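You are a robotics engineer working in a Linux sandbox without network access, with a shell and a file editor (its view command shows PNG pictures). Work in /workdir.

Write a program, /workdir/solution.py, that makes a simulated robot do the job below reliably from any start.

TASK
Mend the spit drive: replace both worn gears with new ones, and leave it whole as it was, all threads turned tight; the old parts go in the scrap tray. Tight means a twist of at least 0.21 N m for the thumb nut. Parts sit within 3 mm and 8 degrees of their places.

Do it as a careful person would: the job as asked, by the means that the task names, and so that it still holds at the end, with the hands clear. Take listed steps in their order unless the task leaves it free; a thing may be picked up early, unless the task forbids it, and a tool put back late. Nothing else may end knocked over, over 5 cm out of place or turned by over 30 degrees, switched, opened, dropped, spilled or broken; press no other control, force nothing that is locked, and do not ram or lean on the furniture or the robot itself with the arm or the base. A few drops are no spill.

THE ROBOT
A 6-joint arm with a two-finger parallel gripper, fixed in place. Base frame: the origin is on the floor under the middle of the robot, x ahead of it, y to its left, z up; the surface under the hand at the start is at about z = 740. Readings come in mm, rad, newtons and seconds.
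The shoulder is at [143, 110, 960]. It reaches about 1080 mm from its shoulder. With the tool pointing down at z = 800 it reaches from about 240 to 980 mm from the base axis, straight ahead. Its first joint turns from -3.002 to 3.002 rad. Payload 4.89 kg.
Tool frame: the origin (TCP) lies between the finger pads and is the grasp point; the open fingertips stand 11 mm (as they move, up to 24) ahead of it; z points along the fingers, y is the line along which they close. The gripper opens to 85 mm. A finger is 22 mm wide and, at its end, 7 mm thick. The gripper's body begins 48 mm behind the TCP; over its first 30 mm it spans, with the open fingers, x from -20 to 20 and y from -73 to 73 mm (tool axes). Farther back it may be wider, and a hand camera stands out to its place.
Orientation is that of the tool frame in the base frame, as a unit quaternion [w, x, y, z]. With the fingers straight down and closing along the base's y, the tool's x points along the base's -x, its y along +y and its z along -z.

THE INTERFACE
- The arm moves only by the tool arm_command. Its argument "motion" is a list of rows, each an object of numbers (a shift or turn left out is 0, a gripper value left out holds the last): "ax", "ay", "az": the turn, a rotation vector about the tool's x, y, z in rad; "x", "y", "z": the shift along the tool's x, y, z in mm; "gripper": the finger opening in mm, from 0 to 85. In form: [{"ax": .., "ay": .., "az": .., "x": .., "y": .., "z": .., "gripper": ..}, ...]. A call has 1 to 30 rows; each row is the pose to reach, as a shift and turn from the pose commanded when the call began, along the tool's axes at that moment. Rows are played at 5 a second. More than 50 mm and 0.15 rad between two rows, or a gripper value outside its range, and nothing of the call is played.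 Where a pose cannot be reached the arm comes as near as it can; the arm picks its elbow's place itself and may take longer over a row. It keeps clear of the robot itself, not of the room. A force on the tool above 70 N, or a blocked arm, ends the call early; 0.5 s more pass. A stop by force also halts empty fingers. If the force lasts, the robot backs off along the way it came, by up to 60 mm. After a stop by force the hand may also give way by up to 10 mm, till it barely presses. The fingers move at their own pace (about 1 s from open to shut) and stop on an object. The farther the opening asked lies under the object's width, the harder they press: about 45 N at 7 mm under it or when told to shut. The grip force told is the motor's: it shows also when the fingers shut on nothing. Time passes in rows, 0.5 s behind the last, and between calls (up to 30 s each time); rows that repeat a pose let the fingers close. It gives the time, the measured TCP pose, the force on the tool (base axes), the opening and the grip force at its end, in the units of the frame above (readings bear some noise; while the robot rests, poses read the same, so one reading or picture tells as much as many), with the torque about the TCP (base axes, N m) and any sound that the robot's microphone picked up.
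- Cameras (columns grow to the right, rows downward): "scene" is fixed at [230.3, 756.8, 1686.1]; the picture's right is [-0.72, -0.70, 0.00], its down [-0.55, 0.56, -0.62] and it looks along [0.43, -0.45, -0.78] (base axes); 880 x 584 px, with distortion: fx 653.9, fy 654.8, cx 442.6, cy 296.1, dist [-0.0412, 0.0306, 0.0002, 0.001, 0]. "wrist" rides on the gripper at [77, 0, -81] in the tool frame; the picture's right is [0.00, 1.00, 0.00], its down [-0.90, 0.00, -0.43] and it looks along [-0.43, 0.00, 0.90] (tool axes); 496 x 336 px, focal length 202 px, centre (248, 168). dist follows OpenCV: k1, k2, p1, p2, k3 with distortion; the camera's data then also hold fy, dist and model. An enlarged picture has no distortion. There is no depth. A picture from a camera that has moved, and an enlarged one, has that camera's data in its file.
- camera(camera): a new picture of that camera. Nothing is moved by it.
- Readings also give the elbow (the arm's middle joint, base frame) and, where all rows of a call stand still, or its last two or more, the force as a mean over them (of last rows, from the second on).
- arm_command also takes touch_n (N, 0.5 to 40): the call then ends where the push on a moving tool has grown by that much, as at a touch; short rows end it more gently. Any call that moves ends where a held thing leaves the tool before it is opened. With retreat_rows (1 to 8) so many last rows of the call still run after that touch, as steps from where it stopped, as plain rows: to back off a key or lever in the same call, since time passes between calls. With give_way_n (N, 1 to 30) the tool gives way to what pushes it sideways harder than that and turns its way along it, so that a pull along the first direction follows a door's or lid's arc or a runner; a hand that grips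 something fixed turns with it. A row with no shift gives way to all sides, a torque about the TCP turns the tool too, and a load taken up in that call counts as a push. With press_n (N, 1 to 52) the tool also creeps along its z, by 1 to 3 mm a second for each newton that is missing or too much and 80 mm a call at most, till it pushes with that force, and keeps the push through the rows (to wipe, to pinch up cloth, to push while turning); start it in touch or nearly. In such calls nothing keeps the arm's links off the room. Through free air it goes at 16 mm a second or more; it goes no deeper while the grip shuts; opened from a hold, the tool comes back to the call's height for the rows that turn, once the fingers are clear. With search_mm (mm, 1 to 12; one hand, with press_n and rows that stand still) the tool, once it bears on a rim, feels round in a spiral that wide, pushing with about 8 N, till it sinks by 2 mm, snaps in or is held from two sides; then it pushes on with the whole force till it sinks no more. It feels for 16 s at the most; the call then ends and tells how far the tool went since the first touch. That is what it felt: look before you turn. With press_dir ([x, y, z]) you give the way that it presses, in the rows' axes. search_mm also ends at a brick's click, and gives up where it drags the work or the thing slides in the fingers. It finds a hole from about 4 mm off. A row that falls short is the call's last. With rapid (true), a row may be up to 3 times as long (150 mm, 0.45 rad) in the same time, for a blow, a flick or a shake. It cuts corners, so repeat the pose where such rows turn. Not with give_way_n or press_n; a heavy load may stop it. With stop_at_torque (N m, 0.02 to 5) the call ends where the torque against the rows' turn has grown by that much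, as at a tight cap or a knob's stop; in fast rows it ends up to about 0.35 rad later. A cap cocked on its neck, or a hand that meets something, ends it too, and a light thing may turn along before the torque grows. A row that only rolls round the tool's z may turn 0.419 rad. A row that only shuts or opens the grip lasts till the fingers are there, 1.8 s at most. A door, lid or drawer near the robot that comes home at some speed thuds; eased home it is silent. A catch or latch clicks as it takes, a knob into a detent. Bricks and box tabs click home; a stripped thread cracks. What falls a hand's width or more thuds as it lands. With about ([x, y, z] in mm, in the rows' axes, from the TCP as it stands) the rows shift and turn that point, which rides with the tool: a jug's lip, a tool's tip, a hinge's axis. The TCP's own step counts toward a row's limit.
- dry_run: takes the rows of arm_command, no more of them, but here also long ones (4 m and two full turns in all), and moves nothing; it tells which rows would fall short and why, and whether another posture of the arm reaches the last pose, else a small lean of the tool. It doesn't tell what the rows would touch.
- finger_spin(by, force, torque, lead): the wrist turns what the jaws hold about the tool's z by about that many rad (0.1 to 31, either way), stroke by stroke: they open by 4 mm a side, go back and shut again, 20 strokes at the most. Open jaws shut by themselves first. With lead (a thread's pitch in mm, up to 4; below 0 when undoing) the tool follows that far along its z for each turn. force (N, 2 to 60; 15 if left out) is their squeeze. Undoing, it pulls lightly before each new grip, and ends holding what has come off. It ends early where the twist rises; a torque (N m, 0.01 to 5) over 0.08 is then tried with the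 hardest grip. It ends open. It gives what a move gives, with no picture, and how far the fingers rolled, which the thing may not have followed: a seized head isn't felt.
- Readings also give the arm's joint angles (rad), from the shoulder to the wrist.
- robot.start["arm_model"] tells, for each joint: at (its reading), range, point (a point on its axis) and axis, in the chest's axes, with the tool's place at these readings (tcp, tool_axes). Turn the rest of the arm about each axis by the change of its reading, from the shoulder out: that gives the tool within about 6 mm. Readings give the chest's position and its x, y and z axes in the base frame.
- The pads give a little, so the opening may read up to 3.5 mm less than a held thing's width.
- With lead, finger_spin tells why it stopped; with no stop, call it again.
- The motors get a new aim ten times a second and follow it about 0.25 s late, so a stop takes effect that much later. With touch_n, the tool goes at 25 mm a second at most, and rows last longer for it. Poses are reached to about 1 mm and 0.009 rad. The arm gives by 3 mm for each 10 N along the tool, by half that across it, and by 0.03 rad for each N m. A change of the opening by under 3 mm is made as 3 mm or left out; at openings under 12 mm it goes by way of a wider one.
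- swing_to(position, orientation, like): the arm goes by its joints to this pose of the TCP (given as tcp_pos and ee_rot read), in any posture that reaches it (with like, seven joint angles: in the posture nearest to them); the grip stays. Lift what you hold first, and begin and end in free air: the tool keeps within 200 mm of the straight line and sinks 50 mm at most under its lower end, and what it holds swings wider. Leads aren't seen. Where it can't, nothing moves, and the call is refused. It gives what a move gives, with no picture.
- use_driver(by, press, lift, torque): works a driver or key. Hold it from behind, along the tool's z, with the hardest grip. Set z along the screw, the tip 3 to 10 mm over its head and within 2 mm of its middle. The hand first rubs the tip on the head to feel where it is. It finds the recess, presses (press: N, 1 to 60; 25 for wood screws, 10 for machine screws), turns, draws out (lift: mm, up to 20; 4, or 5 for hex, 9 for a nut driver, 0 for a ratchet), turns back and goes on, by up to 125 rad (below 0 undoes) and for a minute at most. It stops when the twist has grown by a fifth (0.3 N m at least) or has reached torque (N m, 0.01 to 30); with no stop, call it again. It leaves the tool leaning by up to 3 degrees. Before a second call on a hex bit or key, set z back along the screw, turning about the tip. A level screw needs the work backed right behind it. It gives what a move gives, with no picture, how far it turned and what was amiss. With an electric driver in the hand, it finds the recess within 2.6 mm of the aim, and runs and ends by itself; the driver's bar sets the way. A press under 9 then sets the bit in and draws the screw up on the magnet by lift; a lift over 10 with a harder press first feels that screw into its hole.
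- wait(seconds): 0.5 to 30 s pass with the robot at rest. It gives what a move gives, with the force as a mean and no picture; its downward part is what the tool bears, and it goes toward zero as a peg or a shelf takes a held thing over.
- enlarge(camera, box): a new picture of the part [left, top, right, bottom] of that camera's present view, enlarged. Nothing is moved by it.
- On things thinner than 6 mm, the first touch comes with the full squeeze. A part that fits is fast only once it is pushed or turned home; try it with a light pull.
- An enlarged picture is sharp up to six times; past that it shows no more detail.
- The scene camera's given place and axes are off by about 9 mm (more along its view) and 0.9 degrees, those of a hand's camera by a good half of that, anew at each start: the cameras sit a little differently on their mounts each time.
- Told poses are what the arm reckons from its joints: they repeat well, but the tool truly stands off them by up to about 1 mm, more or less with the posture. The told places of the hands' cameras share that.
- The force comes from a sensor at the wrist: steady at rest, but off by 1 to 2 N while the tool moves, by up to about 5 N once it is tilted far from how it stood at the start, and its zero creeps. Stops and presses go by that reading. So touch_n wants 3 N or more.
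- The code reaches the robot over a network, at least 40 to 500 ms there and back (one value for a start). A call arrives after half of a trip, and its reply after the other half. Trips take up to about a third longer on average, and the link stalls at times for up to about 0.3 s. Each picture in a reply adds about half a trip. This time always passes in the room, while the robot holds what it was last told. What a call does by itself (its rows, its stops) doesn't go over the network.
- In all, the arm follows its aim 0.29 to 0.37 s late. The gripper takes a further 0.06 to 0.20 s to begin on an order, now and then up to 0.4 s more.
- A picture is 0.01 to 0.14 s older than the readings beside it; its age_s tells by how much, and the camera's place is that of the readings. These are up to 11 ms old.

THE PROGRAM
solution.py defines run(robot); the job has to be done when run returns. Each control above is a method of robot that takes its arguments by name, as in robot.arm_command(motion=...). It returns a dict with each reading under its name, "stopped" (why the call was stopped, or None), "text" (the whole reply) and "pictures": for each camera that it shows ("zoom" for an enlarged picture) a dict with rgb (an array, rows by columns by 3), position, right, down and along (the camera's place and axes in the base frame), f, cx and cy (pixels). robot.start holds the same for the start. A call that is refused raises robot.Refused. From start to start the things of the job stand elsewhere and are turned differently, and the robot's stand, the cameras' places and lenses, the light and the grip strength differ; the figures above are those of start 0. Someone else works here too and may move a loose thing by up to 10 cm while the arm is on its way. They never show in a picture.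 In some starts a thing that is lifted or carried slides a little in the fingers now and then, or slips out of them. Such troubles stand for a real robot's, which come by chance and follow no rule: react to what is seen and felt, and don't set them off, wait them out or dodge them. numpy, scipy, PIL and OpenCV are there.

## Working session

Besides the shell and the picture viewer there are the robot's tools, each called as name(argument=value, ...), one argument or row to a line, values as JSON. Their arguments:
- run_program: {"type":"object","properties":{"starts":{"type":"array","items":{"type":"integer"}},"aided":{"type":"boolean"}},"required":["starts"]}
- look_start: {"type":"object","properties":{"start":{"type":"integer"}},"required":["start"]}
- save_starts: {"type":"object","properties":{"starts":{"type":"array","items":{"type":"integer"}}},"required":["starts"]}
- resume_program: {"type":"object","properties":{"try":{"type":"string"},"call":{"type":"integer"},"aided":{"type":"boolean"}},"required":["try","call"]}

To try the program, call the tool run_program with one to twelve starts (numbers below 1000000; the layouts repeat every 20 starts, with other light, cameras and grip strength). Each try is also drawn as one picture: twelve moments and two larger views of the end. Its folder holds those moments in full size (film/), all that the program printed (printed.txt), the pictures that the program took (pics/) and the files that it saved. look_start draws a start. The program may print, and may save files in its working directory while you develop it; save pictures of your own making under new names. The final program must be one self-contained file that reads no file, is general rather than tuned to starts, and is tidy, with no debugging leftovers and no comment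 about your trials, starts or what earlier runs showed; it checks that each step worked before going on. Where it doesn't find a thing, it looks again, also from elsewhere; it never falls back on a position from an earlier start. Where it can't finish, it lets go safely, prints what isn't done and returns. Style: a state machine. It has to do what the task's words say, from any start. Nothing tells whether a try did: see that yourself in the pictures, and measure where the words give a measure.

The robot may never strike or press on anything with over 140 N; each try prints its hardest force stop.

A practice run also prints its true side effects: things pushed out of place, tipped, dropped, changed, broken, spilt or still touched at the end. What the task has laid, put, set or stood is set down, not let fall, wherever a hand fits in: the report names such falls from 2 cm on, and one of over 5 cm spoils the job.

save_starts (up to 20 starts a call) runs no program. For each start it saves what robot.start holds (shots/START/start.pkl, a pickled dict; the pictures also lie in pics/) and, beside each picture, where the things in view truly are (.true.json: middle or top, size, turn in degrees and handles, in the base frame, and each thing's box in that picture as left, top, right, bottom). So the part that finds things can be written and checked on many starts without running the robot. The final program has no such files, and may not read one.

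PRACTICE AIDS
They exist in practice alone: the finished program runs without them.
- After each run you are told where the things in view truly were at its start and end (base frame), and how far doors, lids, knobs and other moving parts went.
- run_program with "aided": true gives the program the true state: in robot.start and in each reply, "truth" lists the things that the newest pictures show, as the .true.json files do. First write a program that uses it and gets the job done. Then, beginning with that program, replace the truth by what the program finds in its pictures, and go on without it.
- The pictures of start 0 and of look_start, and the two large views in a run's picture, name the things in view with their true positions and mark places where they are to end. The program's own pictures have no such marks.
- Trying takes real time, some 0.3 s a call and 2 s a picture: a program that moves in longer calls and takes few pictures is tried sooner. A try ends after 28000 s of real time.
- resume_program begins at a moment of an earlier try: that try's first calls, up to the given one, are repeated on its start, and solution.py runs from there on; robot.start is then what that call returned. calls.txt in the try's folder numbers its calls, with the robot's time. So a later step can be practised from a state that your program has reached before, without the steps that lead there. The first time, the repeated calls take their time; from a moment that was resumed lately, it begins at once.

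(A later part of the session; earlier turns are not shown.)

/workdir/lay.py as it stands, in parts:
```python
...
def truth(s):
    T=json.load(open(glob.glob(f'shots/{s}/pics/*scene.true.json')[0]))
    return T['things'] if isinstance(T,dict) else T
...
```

View /workdir/m.png

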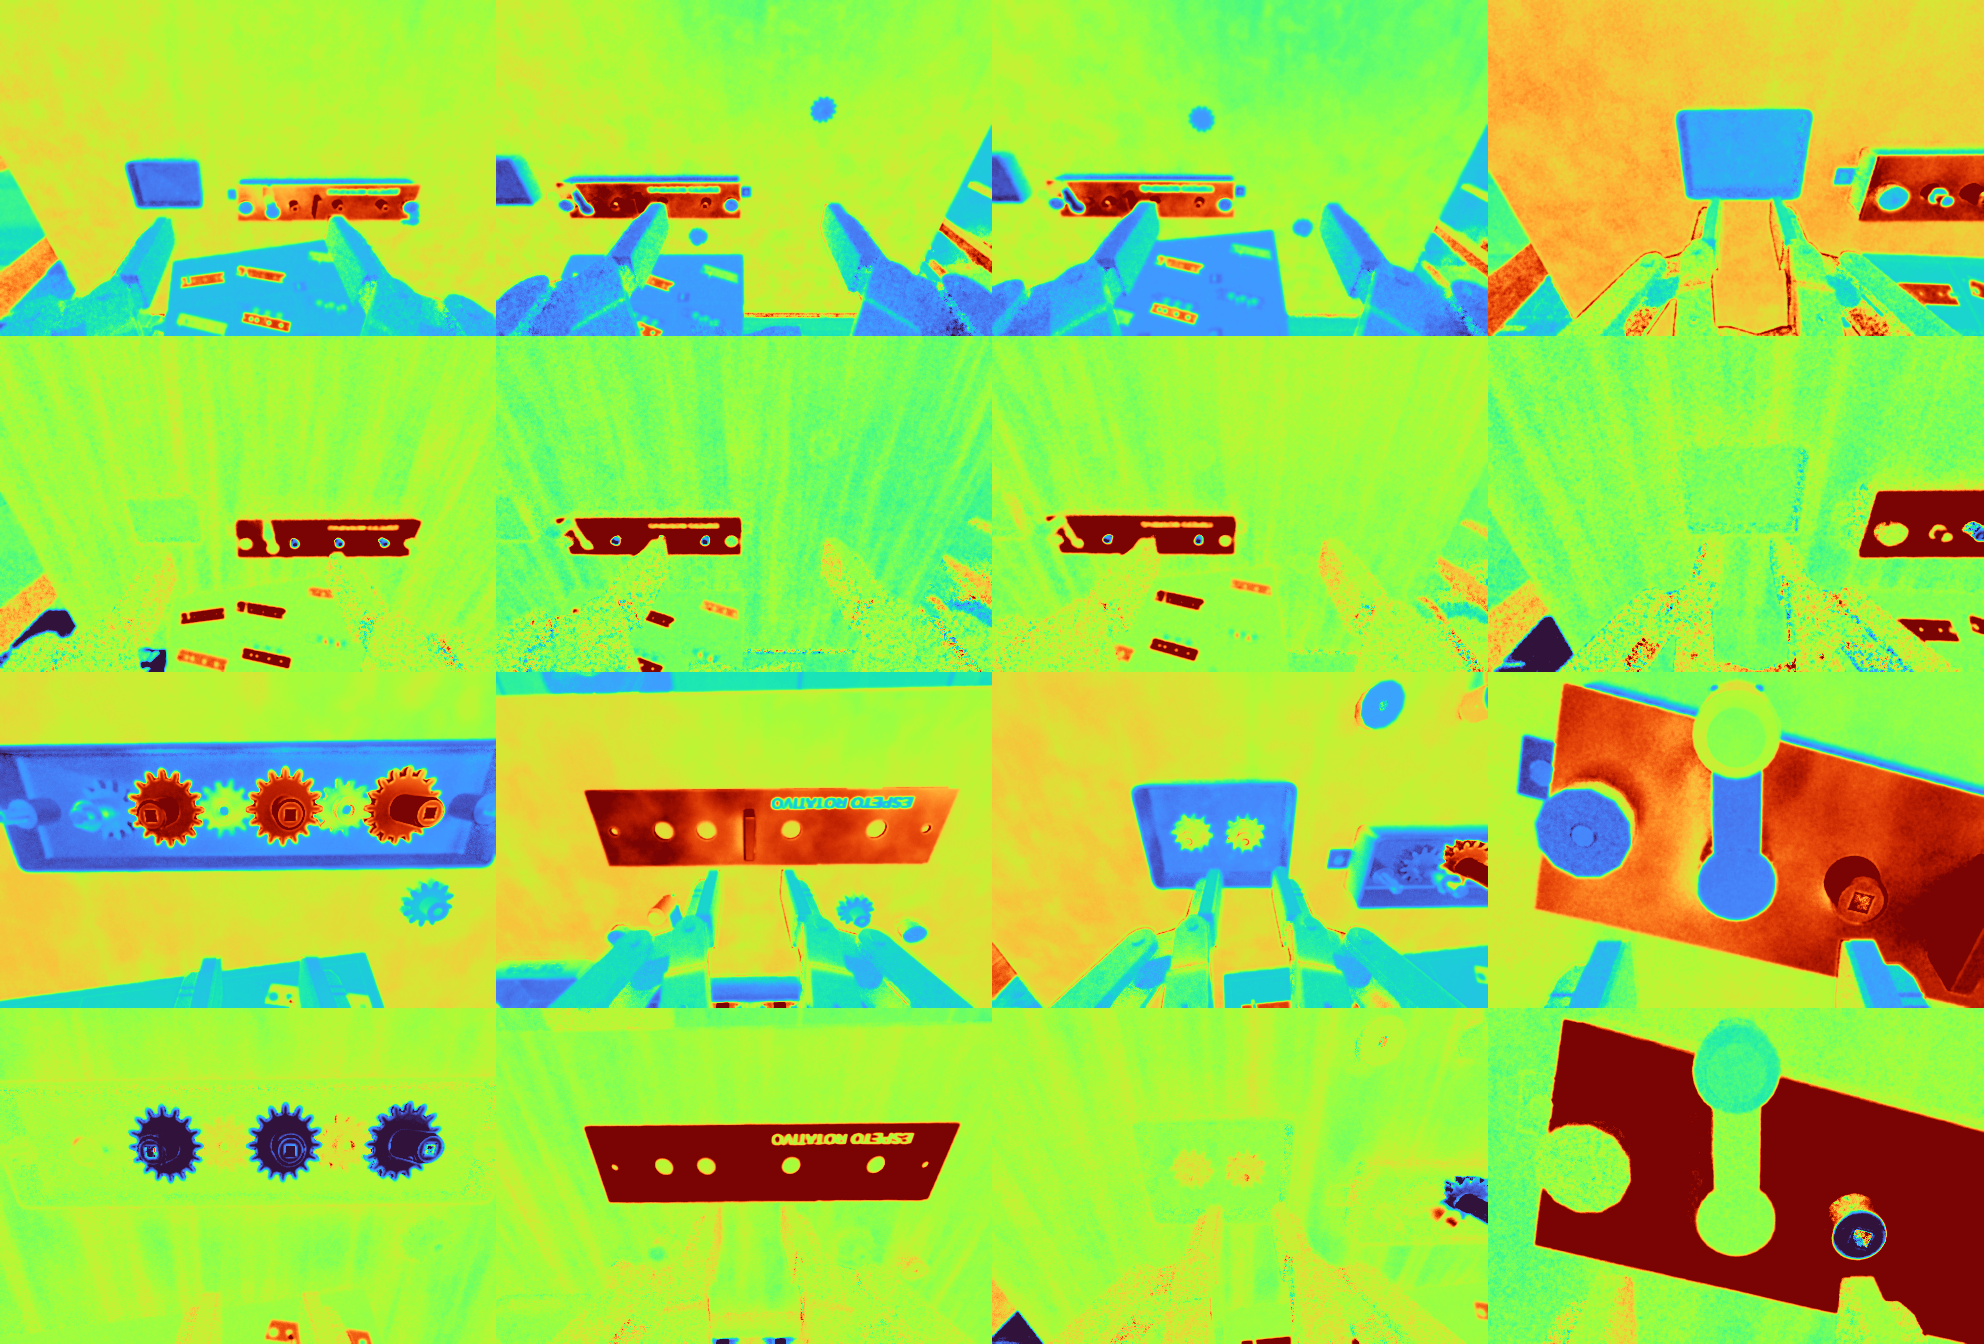

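```bash
mkdir -p /workdir/src && cd /workdir
cat > src/a_geo.py <<'E'
"""Mend the spit drive: open it, swap both worn idler gears for new ones, close it again.

Lengths are in mm and angles in degrees unless a name says otherwise. Parts are found by
fitting edge models to the pictures; the job itself is the state machine in class Job.
"""
import itertools
from dataclasses import dataclass, field

import cv2
import numpy as np
from scipy.optimize import least_squares
from scipy.spatial.transform import Rotation


# ---------------------------------------------------------------------------- geometry

class Pose:
    """A rigid placement: origin p and rotation matrix R."""

    def __init__(self, p=(0, 0, 0), R=np.eye(3)):
        self.p, self.R = np.array(p, float), np.array(R, float)

    def __call__(self, points):
        return np.asarray(points, float) @ self.R.T + self.p

    def __matmul__(self, other):
        return Pose(self(other.p), self.R @ other.R)

    def inverse(self):
        return Pose(-self.R.T @ self.p, self.R.T)

    def shifted(self, x=0, y=0, z=0):
        return Pose(self.p + (x, y, z), self.R)

    def at_height(self, z):
        return Pose((*self.p[:2], z), self.R)

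    def nudged(self, step):
        """Shifted by step[:3] and turned about its origin by the rotation vector step[3:]."""
        return Pose(self.p + step[:3], Rotation.from_rotvec(step[3:]).as_matrix() @ self.R)

    def level(self):
        return at(*self.p, yaw=self.yaw)

    @property
    def yaw(self):
        return heading(self.R[:, 0])

    @property
    def tilt(self):
        return np.degrees(np.arccos(np.clip(self.R[2, 2], -1, 1)))


def at(x=0, y=0, z=0, yaw=0, pitch=0, roll=0):
    return Pose((x, y, z), Rotation.from_euler("ZYX", (yaw, pitch, roll), degrees=True).as_matrix())


def heading(vector):
    return np.degrees(np.arctan2(vector[1], vector[0]))


def wrap(angle, period=360):
    return (angle + period / 2) % period - period / 2


def apart(a, b):
    """Level distance between two poses."""
    return np.linalg.norm(a.p[:2] - b.p[:2])


def unit(vectors):
    return vectors / np.maximum(np.linalg.norm(vectors, axis=-1, keepdims=True), 1e-9)


def ring(radius, corners=24, x=0, y=0, phase=0):
    angles = np.radians(phase + np.arange(corners) * 360 / corners)
    return np.column_stack([x + radius * np.cos(angles), y + radius * np.sin(angles)])


def rectangle(length, width, x=0, y=0):
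    return np.array([(1, 1), (-1, 1), (-1, -1), (1, -1)]) * (length / 2, width / 2) + (x, y)


def lifted(polygon, z):
    return np.column_stack([polygon, np.full(len(polygon), float(z))])


class Solid:
    """A convex body, kept as the half-spaces normals . x <= offsets."""

    def __init__(self, normals, offsets):
        self.normals, self.offsets = normals, offsets

    def placed(self, pose):
        normals = self.normals @ pose.R.T
        return Solid(normals, self.offsets + normals @ pose.p)

    def distance(self, points):
        return (points @ self.normals.T - self.offsets).max(axis=-1)

    def hides(self, points, eye, skin=0.25):
        """For each point, whether the body lies between it and the eye."""
        depth = self.offsets - skin - points @ self.normals.T
        rate = (eye - points) @ self.normals.T
        share = depth / np.where(np.abs(rate) < 1e-9, 1e-9, rate)
        enter = np.where(rate < 0, share, 0).max(axis=1)
        leave = np.where(rate >= 0, share, 1).min(axis=1)
        return np.maximum(enter, 0) < np.minimum(leave, 1)


def prism(polygon, bottom, top):
    """The upright body over a convex, anticlockwise polygon."""
    sides = unit(np.roll(polygon, -1, axis=0) - polygon)[:, ::-1] * (1, -1)
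    normals = np.vstack([lifted(sides, 0), (0, 0, 1), (0, 0, -1)])
    return Solid(normals, np.r_[(sides * polygon).sum(axis=1), top, -bottom])


def clearance(points, solids):
    return min((solid.distance(points).min() for solid in solids), default=np.inf)


def outline(polygon, z, pieces=1, closed=True):
    """Samples (point, direction) along a level polygon, so many to a side."""
    corners = lifted(polygon, z)
    starts, ends = (corners, np.roll(corners, -1, axis=0)) if closed else (corners[:-1], corners[1:])
    shares = (np.arange(pieces) + 0.5) / pieces
    return np.vstack([np.hstack([starts + s * (ends - starts), unit(ends - starts)]) for s in shares])


def circle(radius, z, count=24, x=0, y=0):
    return outline(ring(radius / np.cos(np.pi / count), count, x, y), z)


def moved(samples, pose):
    return np.hstack([pose(samples[:, :3]), samples[:, 3:] @ pose.R.T])

E
cat > src/c_view.py <<'E'

# ---------------------------------------------------------------------------- vision

FLAT = (30, 30, 0, 0, 0, 30)       # how far a fit may move x, y, z and turn about them
UPRIGHT = (30, 30, 30, 0, 0, 30)
FREE = (10, 10, 10, 10, 10, 20)


@dataclass
class Sighting:
    pose: Pose
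    fit: float      # share of the edges in view that the picture bears out
    shown: float    # share of the model's edges that are in view

    def good(self, fit=0.6, shown=0.3):
        return self.fit >= fit and self.shown >= shown


def sample(image, pixels):
    """The image at pixels (..., 2), zero outside."""
    flat = pixels.reshape(-1, 2).astype(np.float32)
    grid = np.zeros((-(-len(flat) // 1024) * 1024, 2), np.float32)
    grid[:len(flat)] = flat
    values = cv2.remap(image, grid.reshape(-1, 1024, 2), None, cv2.INTER_LINEAR)
    return values.reshape(len(grid), -1)[:len(flat)].reshape(pixels.shape[:-1] + image.shape[2:])


class View:
    """A picture with its camera. mount corrects the camera's told pose, in its own axes."""

    def __init__(self, picture, mount=Pose(), wood=None, blinds=()):
        axes = np.column_stack([picture["right"], picture["down"], picture["along"]])
        self.told = Pose(picture["position"], Rotation.from_matrix(axes).as_matrix())
        self.camera = self.told @ mount
        self.focal = np.array([picture["f"], picture.get("fy", picture["f"])])
        self.centre = np.array([picture["cx"], picture["cy"]]) - 0.5
        self.dist = np.asarray(picture.get("dist", np.zeros(5)), float)
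        self.size = np.array(picture["rgb"].shape[1::-1])
        self.blinds = list(blinds)
        image = cv2.GaussianBlur(picture["rgb"].astype(np.float32), (0, 0), 0.7)
        self.slope_x = cv2.Sobel(image, cv2.CV_32F, 1, 0, scale=1 / 8)
        self.slope_y = cv2.Sobel(image, cv2.CV_32F, 0, 1, scale=1 / 8)
        red, green, blue = np.log(image + 4).transpose(2, 0, 1)
        self.tones = np.dstack([red - blue, red + blue - 2 * green, np.log(image.mean(axis=2) + 4)])
        self.wood = self.usual_wood() if wood is None else wood
        self.colours = self.sort_colours()

    def usual_wood(self):
        """Warmth and hue of the table top, the largest brown thing in the picture."""
        warmth, hue, light = self.tones.reshape(-1, 3).T
        brown = (warmth > 0.33) & (warmth < 1.1) & (np.abs(hue) < 0.25) & (light > 4.2)
        return np.array([np.median(warmth[brown]), np.median(hue[brown])]) if brown.any() else np.array([0.55, 0])

    def sort_colours(self):
        warmth, hue, light = self.tones.transpose(2, 0, 1)
        warmth, hue = warmth - self.wood[0], hue - self.wood[1]
        wood = (np.abs(warmth) < 0.22) & (np.abs(hue) < 0.16) & (light > 3.9)
        light = light - (np.median(light[wood]) if wood.mean() > 0.05 else 4.8)
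        grey = (warmth < -0.22) & (np.abs(hue) < 0.3)
        masks = {"wood": wood, "grey": grey, "white": grey & (light > -0.2), "red": hue > 0.28,
                 "black": (light < -0.3) & (warmth < -0.1) & (hue < 0.4),
                 "brass": (hue < -0.22) & (warmth > 0),
                 "brown": (warmth > -0.25) & (warmth < 0.45) & (np.abs(hue - 0.05) < 0.25) & (light < 0.1)}
        return {name: mask.astype(np.float32) for name, mask in masks.items()}

    def project(self, points, camera=None):
        local = (camera or self.camera).inverse()(points)
        flat = local[..., :2] / np.maximum(local[..., 2:], 1)
        if self.dist.any():
            k1, k2, p1, p2, k3 = self.dist[:5]
            x, y = np.moveaxis(np.clip(flat, -1.5, 1.5), -1, 0)
            r2 = x * x + y * y
            bend = 1 + r2 * (k1 + r2 * (k2 + r2 * k3))
            flat = np.stack([x * bend + 2 * p1 * x * y + p2 * (r2 + 2 * x * x),
                             y * bend + 2 * p2 * x * y + p1 * (r2 + 2 * y * y)], axis=-1)
        return flat * self.focal + self.centre

    def grain(self, point):
        """Pixels to the millimetre at a point."""
        return self.focal[0] / max(self.camera.inverse()(point)[2], 1)

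    def shows(self, points, margin=3):
        pixels = self.project(points)
        shown = ((pixels > margin) & (pixels < self.size - 1 - margin)).all(axis=1)
        for solid in self.blinds:
            shown &= ~solid.hides(points, self.camera.p)
        return shown

    def has(self, colour, points):
        return sample(self.colours[colour], self.project(points))

    def match(self, model, pose, reach):
        """Pairs the model's visible edge samples with picture edges at most reach pixels off.

        Gives the samples' points, the edges' normals, the pixels found and the number in view.
        """
        visible = self.shows(pose(model.edges[:, :3]))
        eye = pose.inverse()(self.camera.p)
        for solid in model.solids:
            visible &= ~solid.hides(model.edges[:, :3], eye)
        edges = model.edges[visible]
        if not len(edges):
            return np.zeros((0, 3)), np.zeros((0, 2)), np.zeros((0, 2)), 0
        pixels = self.project(pose(edges[:, :3]))
        along = unit(self.project(pose(edges[:, :3] + 0.1 * edges[:, 3:])) - pixels)
        normals = along[:, ::-1] * (1, -1)
        steps = np.arange(-np.ceil(reach) - 1, np.ceil(reach) + 2)
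        probes = pixels[:, None] + steps[:, None] * normals[:, None]
        slopes = np.stack([sample(self.slope_x, probes), sample(self.slope_y, probes)], axis=-1)
        across = np.linalg.norm(np.einsum("nscd,nd->nsc", slopes, normals), axis=-1)
        lengthwise = np.linalg.norm(np.einsum("nscd,nd->nsc", slopes, along), axis=-1)
        before, middle, after = across[:, :-2], across[:, 1:-1], across[:, 2:]
        peak = (middle >= before) & (middle > after) & (middle > 4) & (middle > 1.5 * lengthwise[:, 1:-1])
        worth = peak * middle / (middle + 15) * np.exp(-(steps[1:-1] / reach) ** 2)
        best = (np.arange(len(edges)), worth.argmax(axis=1))
        bend = np.minimum((before - 2 * middle + after)[best], -1e-6)
        offsets = steps[1:-1][best[1]] + 0.5 * (before - after)[best] / bend
        hit = worth[best] > 0
        return edges[hit, :3], normals[hit], (pixels + offsets[:, None] * normals)[hit], len(edges)

    def search(self, model, around, span, step, turns=(0,), keep=3):
        """The likeliest poses on a level grid about a pose, by colour and edge direction."""
        ticks = np.arange(-np.ceil(span / step), np.ceil(span / step) + 1) * step
        shifts = np.array([(x, y, 0) for x in ticks for y in ticks if np.hypot(x, y) <= span + step])
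        blur = max(0.8, 0.45 * step * self.grain(around.p))
        xx, yy, xy = (cv2.GaussianBlur((a * b).sum(axis=2), (0, 0), blur) for a, b in
                      ((self.slope_x,) * 2, (self.slope_y,) * 2, (self.slope_x, self.slope_y)))
        directions = np.dstack([yy - xx, -2 * xy]) / (xx + yy + 40)[..., None]
        edges = model.edges[::max(1, len(model.edges) // 120)]
        found = []
        for turn in turns:
            pose = Pose(around.p, at(yaw=turn).R @ around.R)
            agree = np.mean([self.has(colour, shifts[:, None] + pose(points)).mean(axis=1)
                             for colour, points in model.probes], axis=0)
            likely = np.argsort(-agree)[:1500]
            likely = likely[agree[likely] > 0.45]
            if not len(likely):
                continue
            points = shifts[likely, None] + pose(edges[:, :3])
            pixels = self.project(points)
            u, v = np.moveaxis(unit(self.project(points + 0.1 * edges[:, 3:] @ pose.R.T) - pixels), -1, 0)
            seen = sample(directions, pixels)
            scores = (seen[..., 0] * (u * u - v * v) + seen[..., 1] * 2 * u * v).mean(axis=1)
            scores += 0.3 * agree[likely]
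            found += [(scores[i], pose.shifted(*shifts[likely[i]])) for i in np.argsort(-scores)[:60 * keep]]
        best = []
        for _, pose in sorted(found, key=lambda entry: -entry[0]):
            if len(best) < keep and all(apart(pose, other) > 2.5 * step for other in best):
                best.append(pose)
        return best

    def colour_share(self, model, pose):
        shares = [self.has(colour, pose(points))[self.shows(pose(points))] for colour, points in model.probes]
        return min((share.mean() for share in shares if len(share)), default=0)


def refine(views, model, start, freedom=FLAT, reach=2.0):
    """Fits the model's pose to the edges in the views, from a start up to reach mm off."""
    give = np.r_[freedom[:3], np.radians(freedom[3:])]
    free = np.flatnonzero(give)
    total = np.zeros(6)
    for scale in (1, 1, 0.6, 0.6, 0.35, 0.2, 0.2):
        pose = start.nudged(total)
        rows, errors = [np.diag(1 / give[free])], [-total[free] / give[free]]
        for view in views:
            pixel_reach = max(2.0, scale * reach * view.grain(pose.p))
            points, normals, found, _ = view.match(model, pose, pixel_reach)
            error = ((found - view.project(pose(points))) * normals).sum(axis=1)
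            weight = 0.7 / np.sqrt(1 + (error / (0.35 * pixel_reach)) ** 2) ** 2
            slopes = [((view.project(start.nudged(total + 1e-3 * np.eye(6)[k])(points))
                        - view.project(pose(points))) * normals).sum(axis=1) / 1e-3 for k in free]
            rows.append(np.column_stack(slopes) * weight[:, None])
            errors.append(error * weight)
        total[free] += np.linalg.lstsq(np.vstack(rows), np.concatenate(errors), rcond=None)[0]
    pose = start.nudged(total)
    borne_out = in_view = 0
    for view in views:
        slack = max(0.9, 0.3 * view.grain(pose.p))
        points, normals, found, count = view.match(model, pose, 2 * slack)
        borne_out += (np.abs(((found - view.project(pose(points))) * normals).sum(axis=1)) < slack).sum()
        in_view += count
    return Sighting(pose, borne_out / max(in_view, 1), in_view / len(model.edges) / len(views))

E
cat > src/b_parts.py <<'E'

# ---------------------------------------------------------------------------- the parts

@dataclass
class Model:
    """What a part looks like, in a frame at the middle of its foot."""
    edges: np.ndarray
    solids: list
    probes: list
    period: float = 360

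def toothed(teeth, profile, z):
    """Edge samples of a gear's teeth at a height; profile holds (radius, half width) from root to tip."""
    flank = np.array(profile, float)
    tooth = outline(np.vstack([flank * (1, -1), flank[::-1]]), z, closed=False)
    root = outline(np.array([flank[0], at(yaw=360 / teeth)((*flank[0] * (1, -1), 0))[:2]]), z, closed=False)
    return np.vstack([moved(np.vstack([tooth, root]), at(yaw=k * 360 / teeth)) for k in range(teeth)])

E
cat > build.py <<'E'
import sys,glob
src=''.join(open(f).read() for f in sorted(glob.glob('/workdir/src/[a-e]_*.py')))
open('/workdir/main.py','w').write(src)
if len(sys.argv)>1:
    extra=''.join(open(f).read() for f in sys.argv[1:] if f!='final')
    open('/workdir/solution.py','w').write(src+extra)
E
python3 build.py && cat > ortho.py <<'E'
from main import *
import pickle
def load(f,mount=Pose(),**kw):
    p=pickle.load(open(f'/workdir/runs/{f}.pkl','rb')); v=View(p,mount,**kw); v.rgb=p['rgb']; v.p=p; return v
def ortho(v,pose,half,k):
    t=(np.arange(int(2*half*k))+0.5)/k-half
    X,Y=np.meshgrid(t,-t); P=pose(np.dstack([X,Y,0*X]))
    im=cv2.remap(v.rgb,v.project(P).astype('f4'),None,cv2.INTER_CUBIC)[...,::-1].copy()
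    for g in range(-int(half)//5*5,int(half)+1,5):
        for h in range(-int(half)//5*5,int(half)+1,5): cv2.circle(im,(int((g+half)*k),int((half-h)*k)),1,(0,255,0),-1)
    return im
def draw(v,model,pose,k=2,reach=2):
    im=cv2.resize(v.rgb[...,::-1],None,fx=k,fy=k,interpolation=cv2.INTER_CUBIC)
    vis=v.shows(pose(model.edges[:,:3])); eye=pose.inverse()(v.camera.p)
    for s in model.solids: vis&=~s.hides(model.edges[:,:3],eye)
    pts,n,f,_=v.match(model,pose,reach)
    for u in v.project(pose(model.edges[vis,:3])): cv2.circle(im,tuple(int(x) for x in (u+.5)*k),1,(255,0,255),-1)
    for u in v.project(pose(pts)): cv2.circle(im,tuple(int(x) for x in (u+.5)*k),1,(0,255,0),-1)
    return im
def tr(v,name,near=None):
    c=[t for t in v.p['truth'] if t['name']==name and 'centre' in t]
    near=v.p['tcp'] if near is None else near
    return min(c,key=lambda t:np.linalg.norm(np.array(t['centre'][:2])-near[:2]))
E
python3 - <<'E'
from ortho import *
ims=[]
v=load('014_start17/gh0'); t=tr(v,'idler gear'); ims.append(ortho(v,at(*t['centre'][:2],750,t['yaw']),30,11))
v=load('007_start4/k8'); t=tr(v,'spit gear'); ims.append(ortho(v,at(*t['centre'][:2],758,t['yaw']),30,11))
v=load('007_start4/k3'); t=tr(v,'idler gear') if any(x['name']=='idler gear' for x in v.p['truth']) else None; print([x['name'] for x in v.p['truth']]); 
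t=min([x for x in v.p['truth'] if 'gear' in x['name']],key=lambda t:np.linalg.norm(np.array(t['centre'][:2])-v.p['tcp'][:2])); ims.append(ortho(v,at(*t['centre'][:2],758,t['yaw']),30,11))
v=load('014_start17/nut0'); t=tr(v,'thumb nut'); ims.append(ortho(v,at(*t['centre'][:2],793,t['yaw']),30,11))
v=load('014_start17/crank0'); t=tr(v,'hand crank'); ims.append(ortho(v,at(*t['centre'][:2],808,t['yaw']),55,6));  ims.append(ortho(v,at(*t['centre'][:2],841,t['yaw']),55,6))
cv2.imwrite('m.png',np.vstack([np.hstack(ims[:3]),np.hstack(ims[3:])]))
E
```

```text
['spit gear', 'spit gear', 'spit gear', 'idler gear', 'idler gear', 'crank gear', 'drive cover', 'thumb nut', 'thumb nut', 'hand crank', 'worn gear', 'scrap tray', 'leaflet', 'scrap tray']
```

View /workdir/m.png

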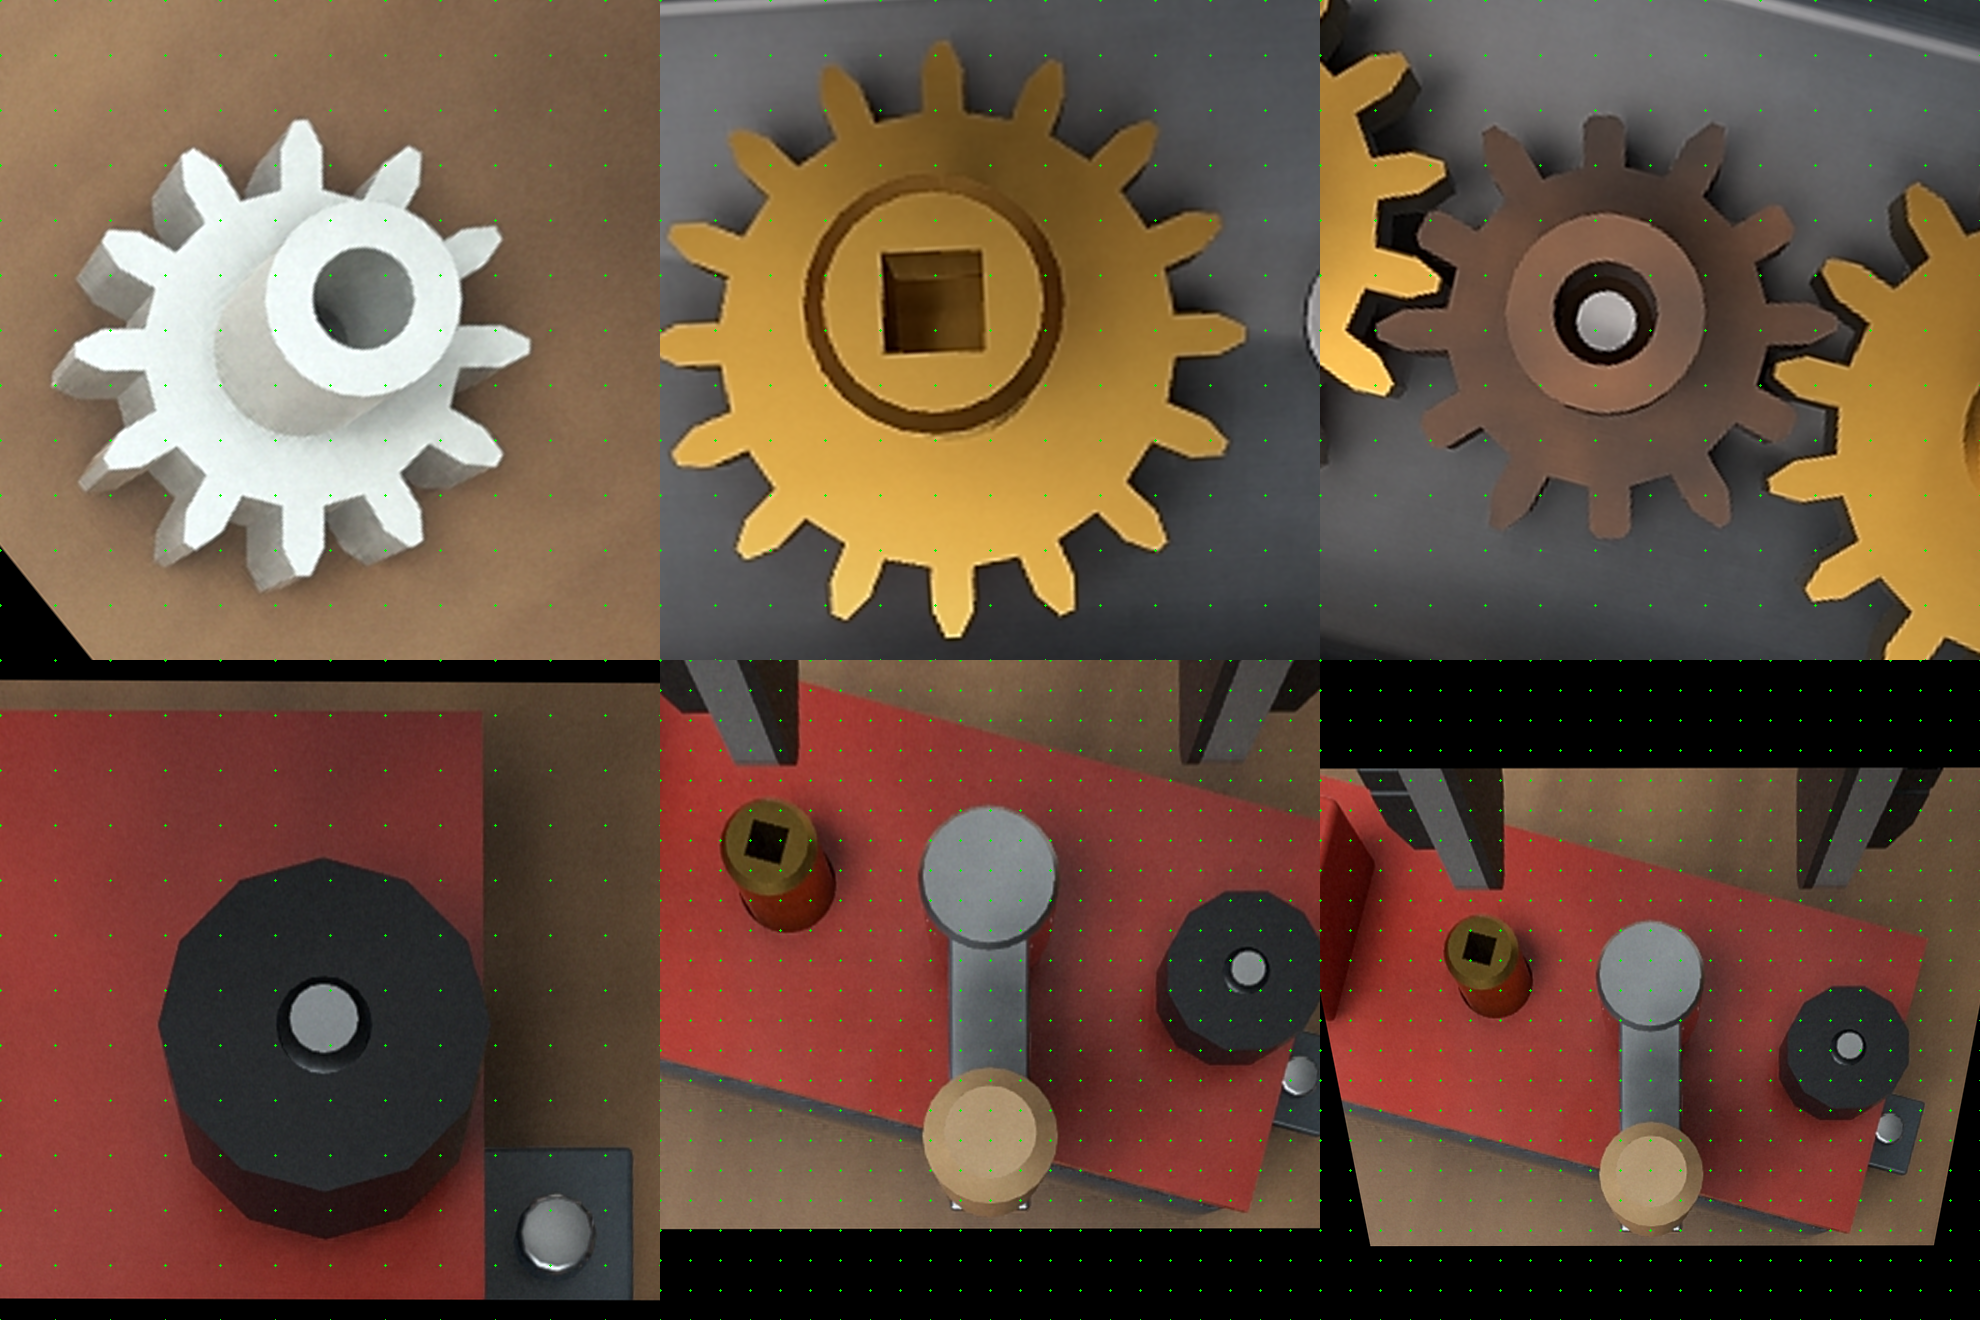

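```bash
cd /workdir && cat > dims.py <<'E'
from ortho import *
from lay import truth
np.set_printoptions(precision=2,suppress=True,linewidth=200)
STARTS=(1,2,3,5,6,8,11,12,15,17,18,19)
SP=(63,-21,-105); ST=(154,-154)
def drive(d):
    L,W,zt,r1,sq,rn,zn,rl,rw,zr,rx=d
    e=[outline(rectangle(L,W),37,30)]
    for x in SP: e+= [circle(r1,zt,16,x), outline(rectangle(sq,sq,x),zt,3)]
    for x in ST: e+= [outline(ring(rn,12,x),zn,2)]
    e+=[outline(rectangle(rw,rl,rx),zr,4)]
    sol=[prism(ring(15,12,x),37,52.5) for x in ST]+[prism(rectangle(24,69,111,-22),47,101)]
    return Model(np.vstack(e),sol,[('red',lifted(np.array([(x,y) for x in range(-130,131,20) for y in(-32,32) if not (x<0 and y<0)]),37))])
D0=np.array([340,80,53,7.5,7,15,53,50,8,60,21.])
def hand(tool,w):
    tip=np.interp(w,[0,16,30,45,85],[24.6,24.6,23.8,21.9,11.1])
    out=[]
    for s in(1,-1):
        out+=[prism(rectangle(24,9,0,s*(w/2+4)),tip-40,tip+0.5),prism(rectangle(24,16,0,s*(w/2+12)),tip-45,tip-14),prism(rectangle(42,40,0,s*(w/4+28)),-80,tip-38)]
    return [o.placed(tool) for o in out]
def ld(f,w,mount=Pose()):
    v=load(f,mount); v.blinds=hand(Pose(v.p['tcp'],v.p['R']),w); return v
if __name__=='__main__':
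  data={}
  for s in STARTS:
    cov=[t for t in truth(s) if t['name']=='drive cover'][0]; P0=at(*cov['centre'][:2],740,cov['yaw'])
    m=drive(D0); vs=[ld(f'014_start{s}/{n}',w) for n,w in(('cal0',85),('cal1',85),('cal2',85),('ov0',85),('ov1',85),('crank0',45),('nut0',45))]
    ms=[]
    for v in vs[:5]:
        c=v.search(m,P0,14,1.5,(0,),1)[0]; r=refine([v],m,c,(10,10,10,1,1,3),2.5); ms.append(v.match(m,r.pose,2)); 
    def res(x):
        P=P0.nudged(np.r_[x[6:8],0,0,0,x[8]]); M=Pose().nudged(x[:6])
        return np.concatenate([((f-v.project(P(p),v.told@M))*n).sum(1) for v,(p,n,f,_) in zip(vs,ms)])
    x=np.zeros(9)
    for it in range(3):
        o=least_squares(res,x,loss='cauchy' if it else 'soft_l1',f_scale=0.5,x_scale=[1,1,1,.005,.005,.005,1,1,.005]); x=o.x
        P=P0.nudged(np.r_[x[6:8],0,0,0,x[8]]); M=Pose().nudged(x[:6])
        for v in vs: v.camera=v.told@M
        ms=[v.match(m,P,2.5) for v in vs[:5]]
    print(s,'t',x[:3],'r',np.degrees(x[3:6]),'drive',x[6:8],np.degrees(x[8]).round(2),'mad',[np.median(np.abs(((f-v.project(P(p)))*n).sum(1))).round(2).item() for v,(p,n,f,_) in zip(vs,ms)])
    data[s]=(M,P)
    if s==17: cv2.imwrite('m.png',np.vstack([np.hstack([draw(v,m,P) for v in vs[k:k+2]]) for k in(0,2)]))
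  pickle.dump({s:(M.p,M.R,P.p,P.R) for s,(M,P) in data.items()},open('cal.pkl','wb'))
E
time python3 dims.py
```

```text
1 t [ 1.64 -2.13  5.79] r [-0.12 -0.56  0.54] drive [0.85 0.04] -0.07 mad [0.16, 0.24, 0.15, 0.23, 0.18]
2 t [-0.73  3.87 -9.28] r [ 0.01 -0.    0.  ] drive [-0.22  0.53] -0.08 mad [0.14, 0.24, 0.15, 0.26, 0.18]
3 t [-2.6  -1.07  7.38] r [0.19 0.28 0.27] drive [-0.99 -0.43] -0.05 mad [0.24, 0.27, 0.11, 0.35, 0.23]
5 t [-1.46 -4.42  1.56] r [-0.05  0.23  0.28] drive [ 0.13 -0.38] -0.03 mad [0.22, 0.34, 0.21, 0.36, 0.27]
6 t [-0.47  2.1  -7.56] r [-0.82 -0.08 -0.09] drive [-0.59  0.85] 0.01 mad [0.2, 0.36, 0.16, 0.37, 0.24]
8 t [-6.   -1.99 -3.58] r [ 0.14 -0.23  0.51] drive [ 0.28 -0.39] 0.0 mad [0.26, 0.32, 0.16, 0.37, 0.29]
11 t [-4.51 -0.76 -8.92] r [-0.26  0.35 -0.35] drive [-0.97 -0.12] 0.02 mad [0.15, 0.3, 0.27, 0.25, 0.23]
12 t [-0.13 -0.04 -3.03] r [-0.2   0.42 -0.02] drive [ 0.23 -0.92] -0.05 mad [0.17, 0.33, 0.13, 0.3, 0.22]
15 t [0.16 3.89 7.79] r [-0.14  0.03 -0.46] drive [-0.6  -0.11] -0.03 mad [0.28, 0.5, 0.26, 0.47, 0.33]
17 t [0.36 3.01 2.51] r [ 0.19 -0.43  0.1 ] drive [-0.04 -0.24] -0.01 mad [0.15, 0.37, 0.16, 0.31, 0.28]
18 t [-5.22 -0.09 -4.48] r [0.02 0.62 0.11] drive [-0.04 -0.96] 0.02 mad [0.24, 0.28, 0.17, 0.36, 0.24]
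19 t [ 0.07 -4.44  0.59] r [-0.51  0.66  0.06] drive [ 1.09 -0.08] 0.0 mad [0.42, 0.31, 0.22, 0.52, 0.25]
real	0m7.430s
user	0m6.226s
sys	0m0.408s
```

View /workdir/m.png

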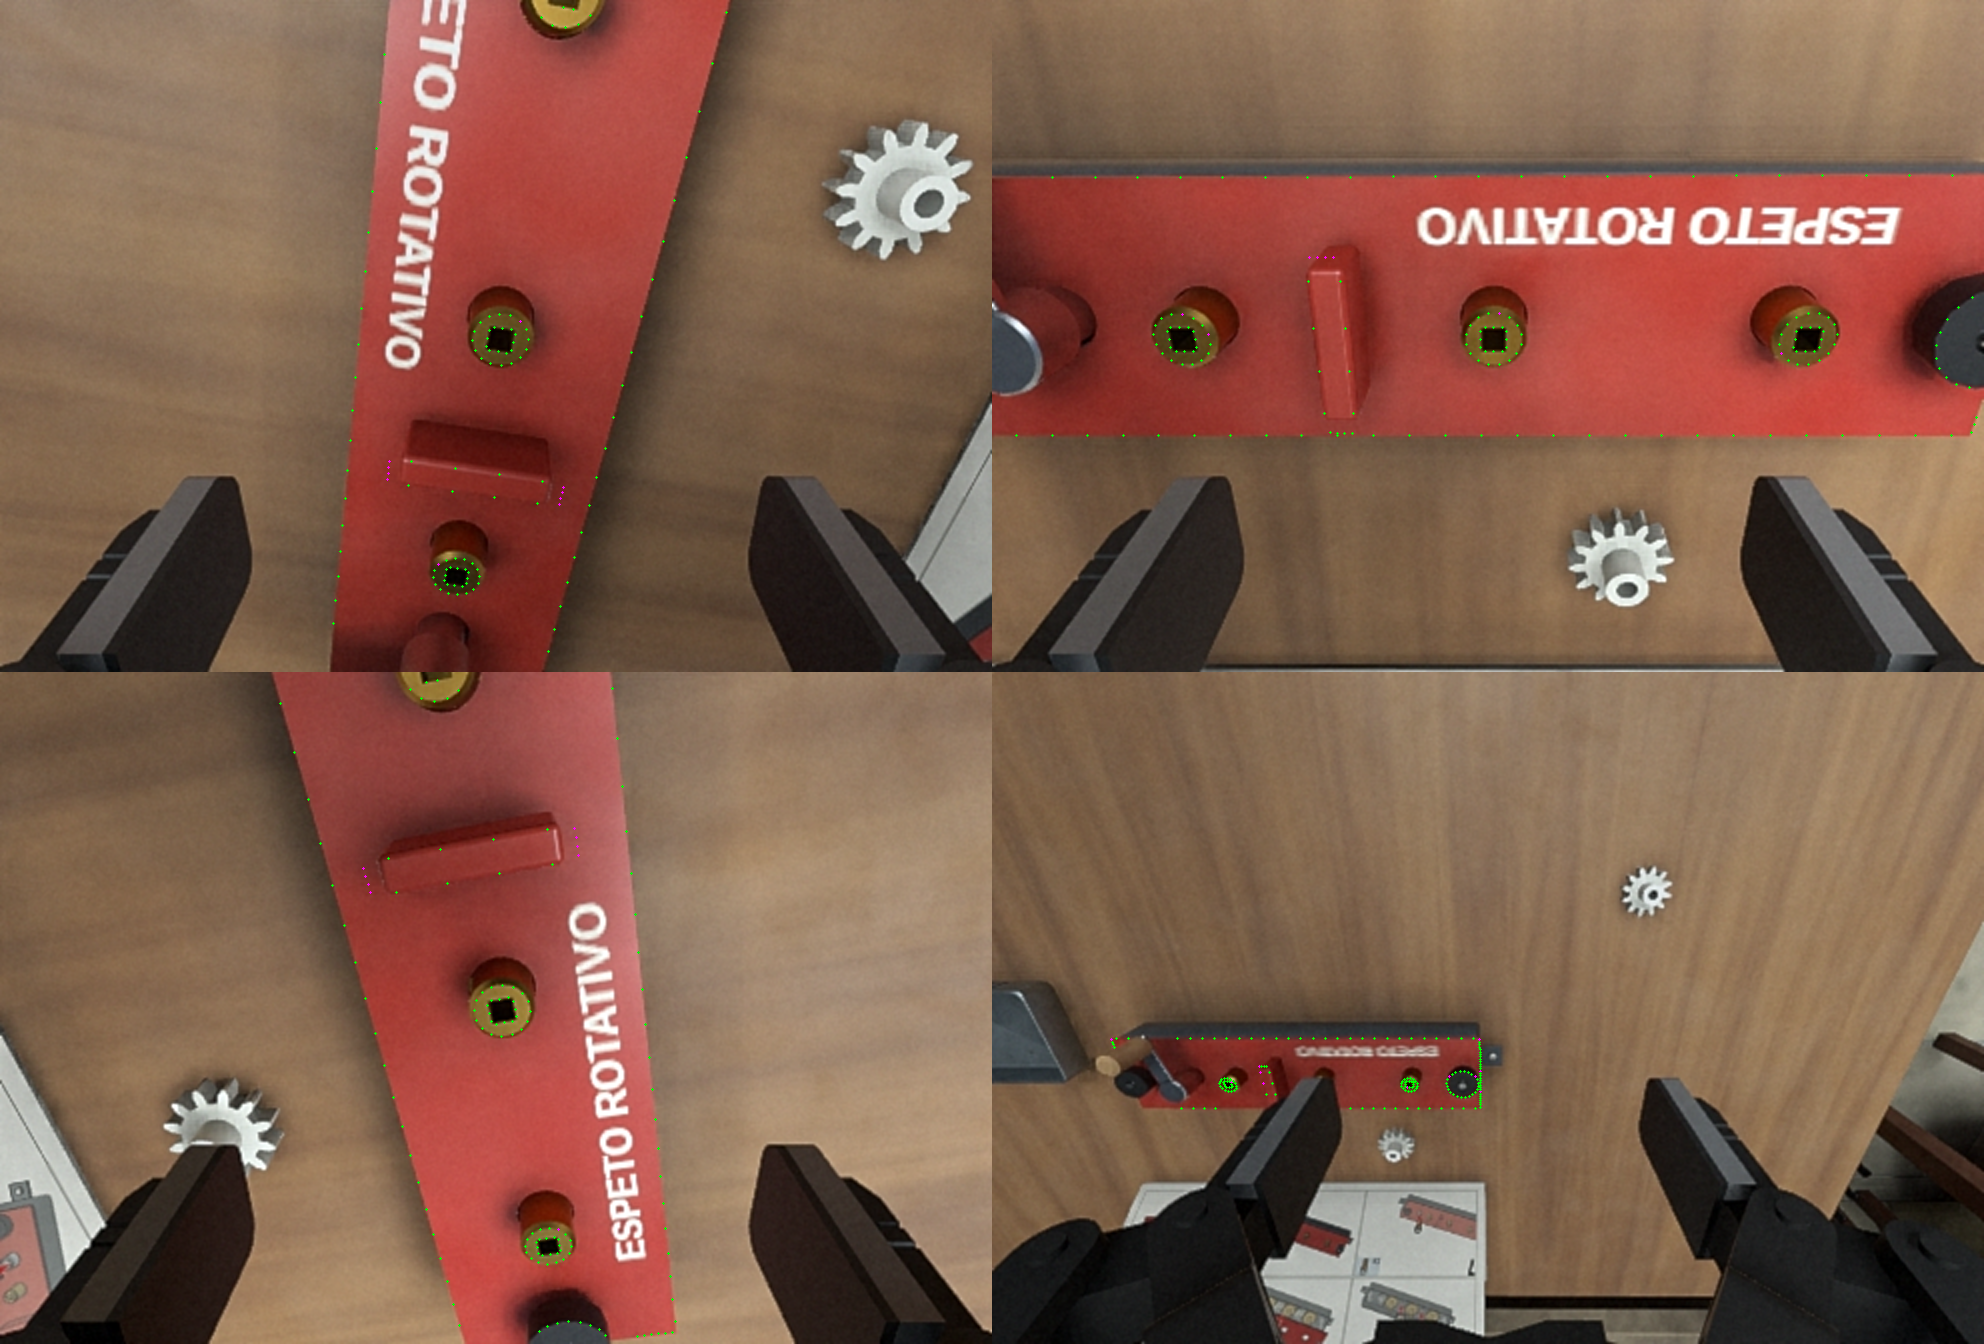

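```bash
cd /workdir && cat > dims2.py <<'E'
from dims import *
from scipy.spatial import cKDTree
CAL={s:(Pose(a,b),Pose(c,d)) for s,(a,b,c,d) in pickle.load(open('cal.pkl','rb')).items()}
def fitdims(build,d,cases,fixed=(),iters=4,reach=1.0,names=None):
    d=np.array(d,float); fr=[k for k in range(len(d)) if k not in fixed]
    for it in range(iters):
        m=build(d); tree=cKDTree(m.edges[:,:3]); A=[];b=[];fits=[]
        dE=[(build(d+1e-3*np.eye(len(d))[k]).edges[:,:3]-m.edges[:,:3]) for k in fr]
        for c in cases:
            vs,P,freedom=c; r=refine(vs,m,P,freedom,reach); c[1]=P=r.pose; fits.append(r.fit)
            J=[];K=[];e=[]
            for v in vs:
                p,n,f,_=v.match(m,P,max(2.5,(0.9 if it<2 else 0.5)*v.grain(P.p))); i=tree.query(p)[1]; u=v.project(P(p)); er=((f-u)*n).sum(1); w=1/(1+(er/(3 if it<2 else 1))**2)
                J.append(np.column_stack([((v.project(P(p+D[i]))-u)*n).sum(1)/1e-3*w for D in dE]))
                K.append(np.column_stack([((v.project(P.nudged(1e-3*np.eye(6)[k])(p))-u)*n).sum(1)/1e-3*w for k in range(6) if freedom[k]])); e.append(er*w)
            J,K,e=np.vstack(J),np.vstack(K),np.concatenate(e); Q,_=np.linalg.qr(K)
            A.append(J-Q@(Q.T@J)); b.append(e-Q@(Q.T@e))
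        A=np.vstack(A+[0.3*np.eye(len(fr))]); b=np.concatenate(b+[np.zeros(len(fr))]); d[fr]+=np.linalg.lstsq(A,b,rcond=None)[0]
    print({n:round(float(x),2) for n,x in zip(names.split(),d)},'fit',np.round(np.mean(fits),2),np.min(fits).round(2),'rms',b.std().round(2))
    return d
def gear(d):
    r0,w0,r1,w1,r2,w2,zt,rh,rb,zh=d
    prof=[(r0,w0),(r1,w1),(r2,w2)]
    e=[toothed(12,prof,zt),toothed(12,prof,0),circle(rh,zh),circle(rb,zh,16)]
    tooth=np.array([(10,-w0),(r1,-w1),(r2,-w2),(r2,w2),(r1,w1),(10,w0)])
    sol=[prism(ring(8,12),9,zh),prism(ring(14.2,12),-1,zt)]+[prism(tooth,-1,zt).placed(at(yaw=30*k)) for k in range(12)]
    return Model(np.vstack(e),sol,[('white',lifted(ring(12,12),10))],30)
def nut(d):
    r,zt,rb=d
    return Model(np.vstack([outline(ring(r,12),zt,3),outline(ring(r,12),0,2),circle(rb,zt,16)]),[prism(ring(r,12),-1,zt)],[('black',lifted(ring(10,12),16))],30)
def crank(d):
    rh,zh,rh2,zh2,L,rk,zk,rk2,zk2,aw,za=d
    e=[circle(rh,zh),circle(rh2,zh2),circle(rk,zk,24,0,-L),circle(rk2,zk2,24,0,-L)]+[outline(np.array([(s*aw,-15),(s*aw,-38)]),za,8,False) for s in(1,-1)]
    return Model(np.vstack(e),[prism(ring(rk2,12,0,-L),20,zk2),prism(ring(rh2,12),0,zh2)],[('grey',lifted(ring(6,8),zh))])
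if __name__=='__main__':
    cases=[[[ld(f'014_start{s}/{n}',w,CAL[s][0]) for n,w in(('cal0',85),('cal1',85),('cal2',85),('crank0',45),('nut0',45))],CAL[s][1],FLAT] for s in STARTS]
    D=D0.copy(); D[7]=38.5
    fitdims(drive,D,cases,names='L W zt r1 sq rn zn rl rw zr rx')
    cases=[]
    for s in STARTS:
        for i in(0,1):
            v=ld(f'014_start{s}/gh{i}',30,CAL[s][0]); t=tr(v,'idler gear')
            if np.linalg.norm(np.array(t['centre'][:2])-v.p['tcp'][:2])>5: continue
            cases.append([[v],at(*t['centre'][:2],740,t['yaw']),FLAT])
    g=fitdims(gear,[14.1,1.85,18,1.85,20.7,.7,10,8,4.5,24],cases,names='r0 w0 r1 w1 r2 w2 zt rh rb zh',reach=2)
    v=cases[0][0][0]; ims=[draw(v,gear(g),cases[0][1])]
    cases=[]
    for s in STARTS:
        v=ld(f'014_start{s}/nut0',45,CAL[s][0]); cases.append([[v],CAL[s][1]@at(154,0,37),FLAT])
    n=fitdims(nut,[15,16,4.3],cases,names='r zt rb'); ims.append(draw(cases[0][0][0],nut(n),cases[0][1]))
    cases=[]
    for s in STARTS:
        v=ld(f'014_start{s}/crank0',45,CAL[s][0]); v2=ld(f'014_start{s}/cal0',85,CAL[s][0]); cases.append([[v,v2],CAL[s][1]@at(105,0,48,15,0,1.5),(3,3,0,3,3,5)])
        v=ld(f'014_start{s}/crank1',24,CAL[s][0]); cases.append([[v],Pose(v.p['tcp'],CAL[s][1].R)@at(0,0,-26,15,0,1.5),(3,3,3,3,3,5)])
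    c=fitdims(crank,[11,20,12,19,47,6,53,9,50,6.5,17],cases,names='rh zh rh2 zh2 L rk zk rk2 zk2 aw za',reach=3,iters=8); ims+=[draw(cases[k][0][0],crank(c),cases[k][1]) for k in(0,1)]
    for s,k in zip(STARTS,cases[::2]): P=CAL[s][1].inverse()@k[1]; print(P.p,round(P.yaw,1),round(P.tilt,1),end='; ')
    cv2.imwrite('m.png',np.vstack([np.hstack(ims[:2]),np.hstack(ims[2:])]))
E
time python3 dims2.py
```

```text
{'L': 340.01, 'W': 80.28, 'zt': 53.03, 'r1': 7.51, 'sq': 6.53, 'rn': 15.04, 'zn': 52.87, 'rl': 41.42, 'rw': 8.29, 'zr': 59.25, 'rx': 20.71} fit 0.9 0.85 rms 0.29
{'r0': 14.27, 'w0': 1.91, 'r1': 18.0, 'w1': 1.86, 'r2': 20.6, 'w2': 0.69, 'zt': 9.82, 'rh': 8.03, 'rb': 4.18, 'zh': 23.75} fit 0.93 0.91 rms 0.18
{'r': 15.12, 'zt': 15.14, 'rb': 4.33} fit 0.86 0.83 rms 0.28
{'rh': 11.0, 'zh': 18.62, 'rh2': 11.86, 'zh2': 17.42, 'L': 48.1, 'rk': 5.9, 'zk': 53.49, 'rk2': 8.88, 'zk2': 50.42, 'aw': 6.51, 'za': 16.86} fit 0.7 0.2 rms 0.27
[105.32  -1.11  48.  ] 14.7 2.2; [104.79  -0.85  48.  ] 14.6 2.2; [105.32  -1.58  48.  ] 14.7 2.1; [105.82  -1.96  48.  ] 14.5 0.2; [105.71  -2.86  48.  ] 14.3 1.0; [105.26  -1.03  48.  ] 14.6 2.4; [104.95  -1.58  48.  ] 14.6 2.4; [105.5   -1.39  48.  ] 14.5 2.4; [105.11  -1.48  48.  ] 14.7 2.3; [105.39  -1.25  48.  ] 15.0 2.2; [105.06  -1.5   48.  ] 14.8 2.2; [105.3   -1.12  48.  ] 14.4 2.5; 
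real	0m16.957s
user	0m15.896s
sys	0m1.020s
```

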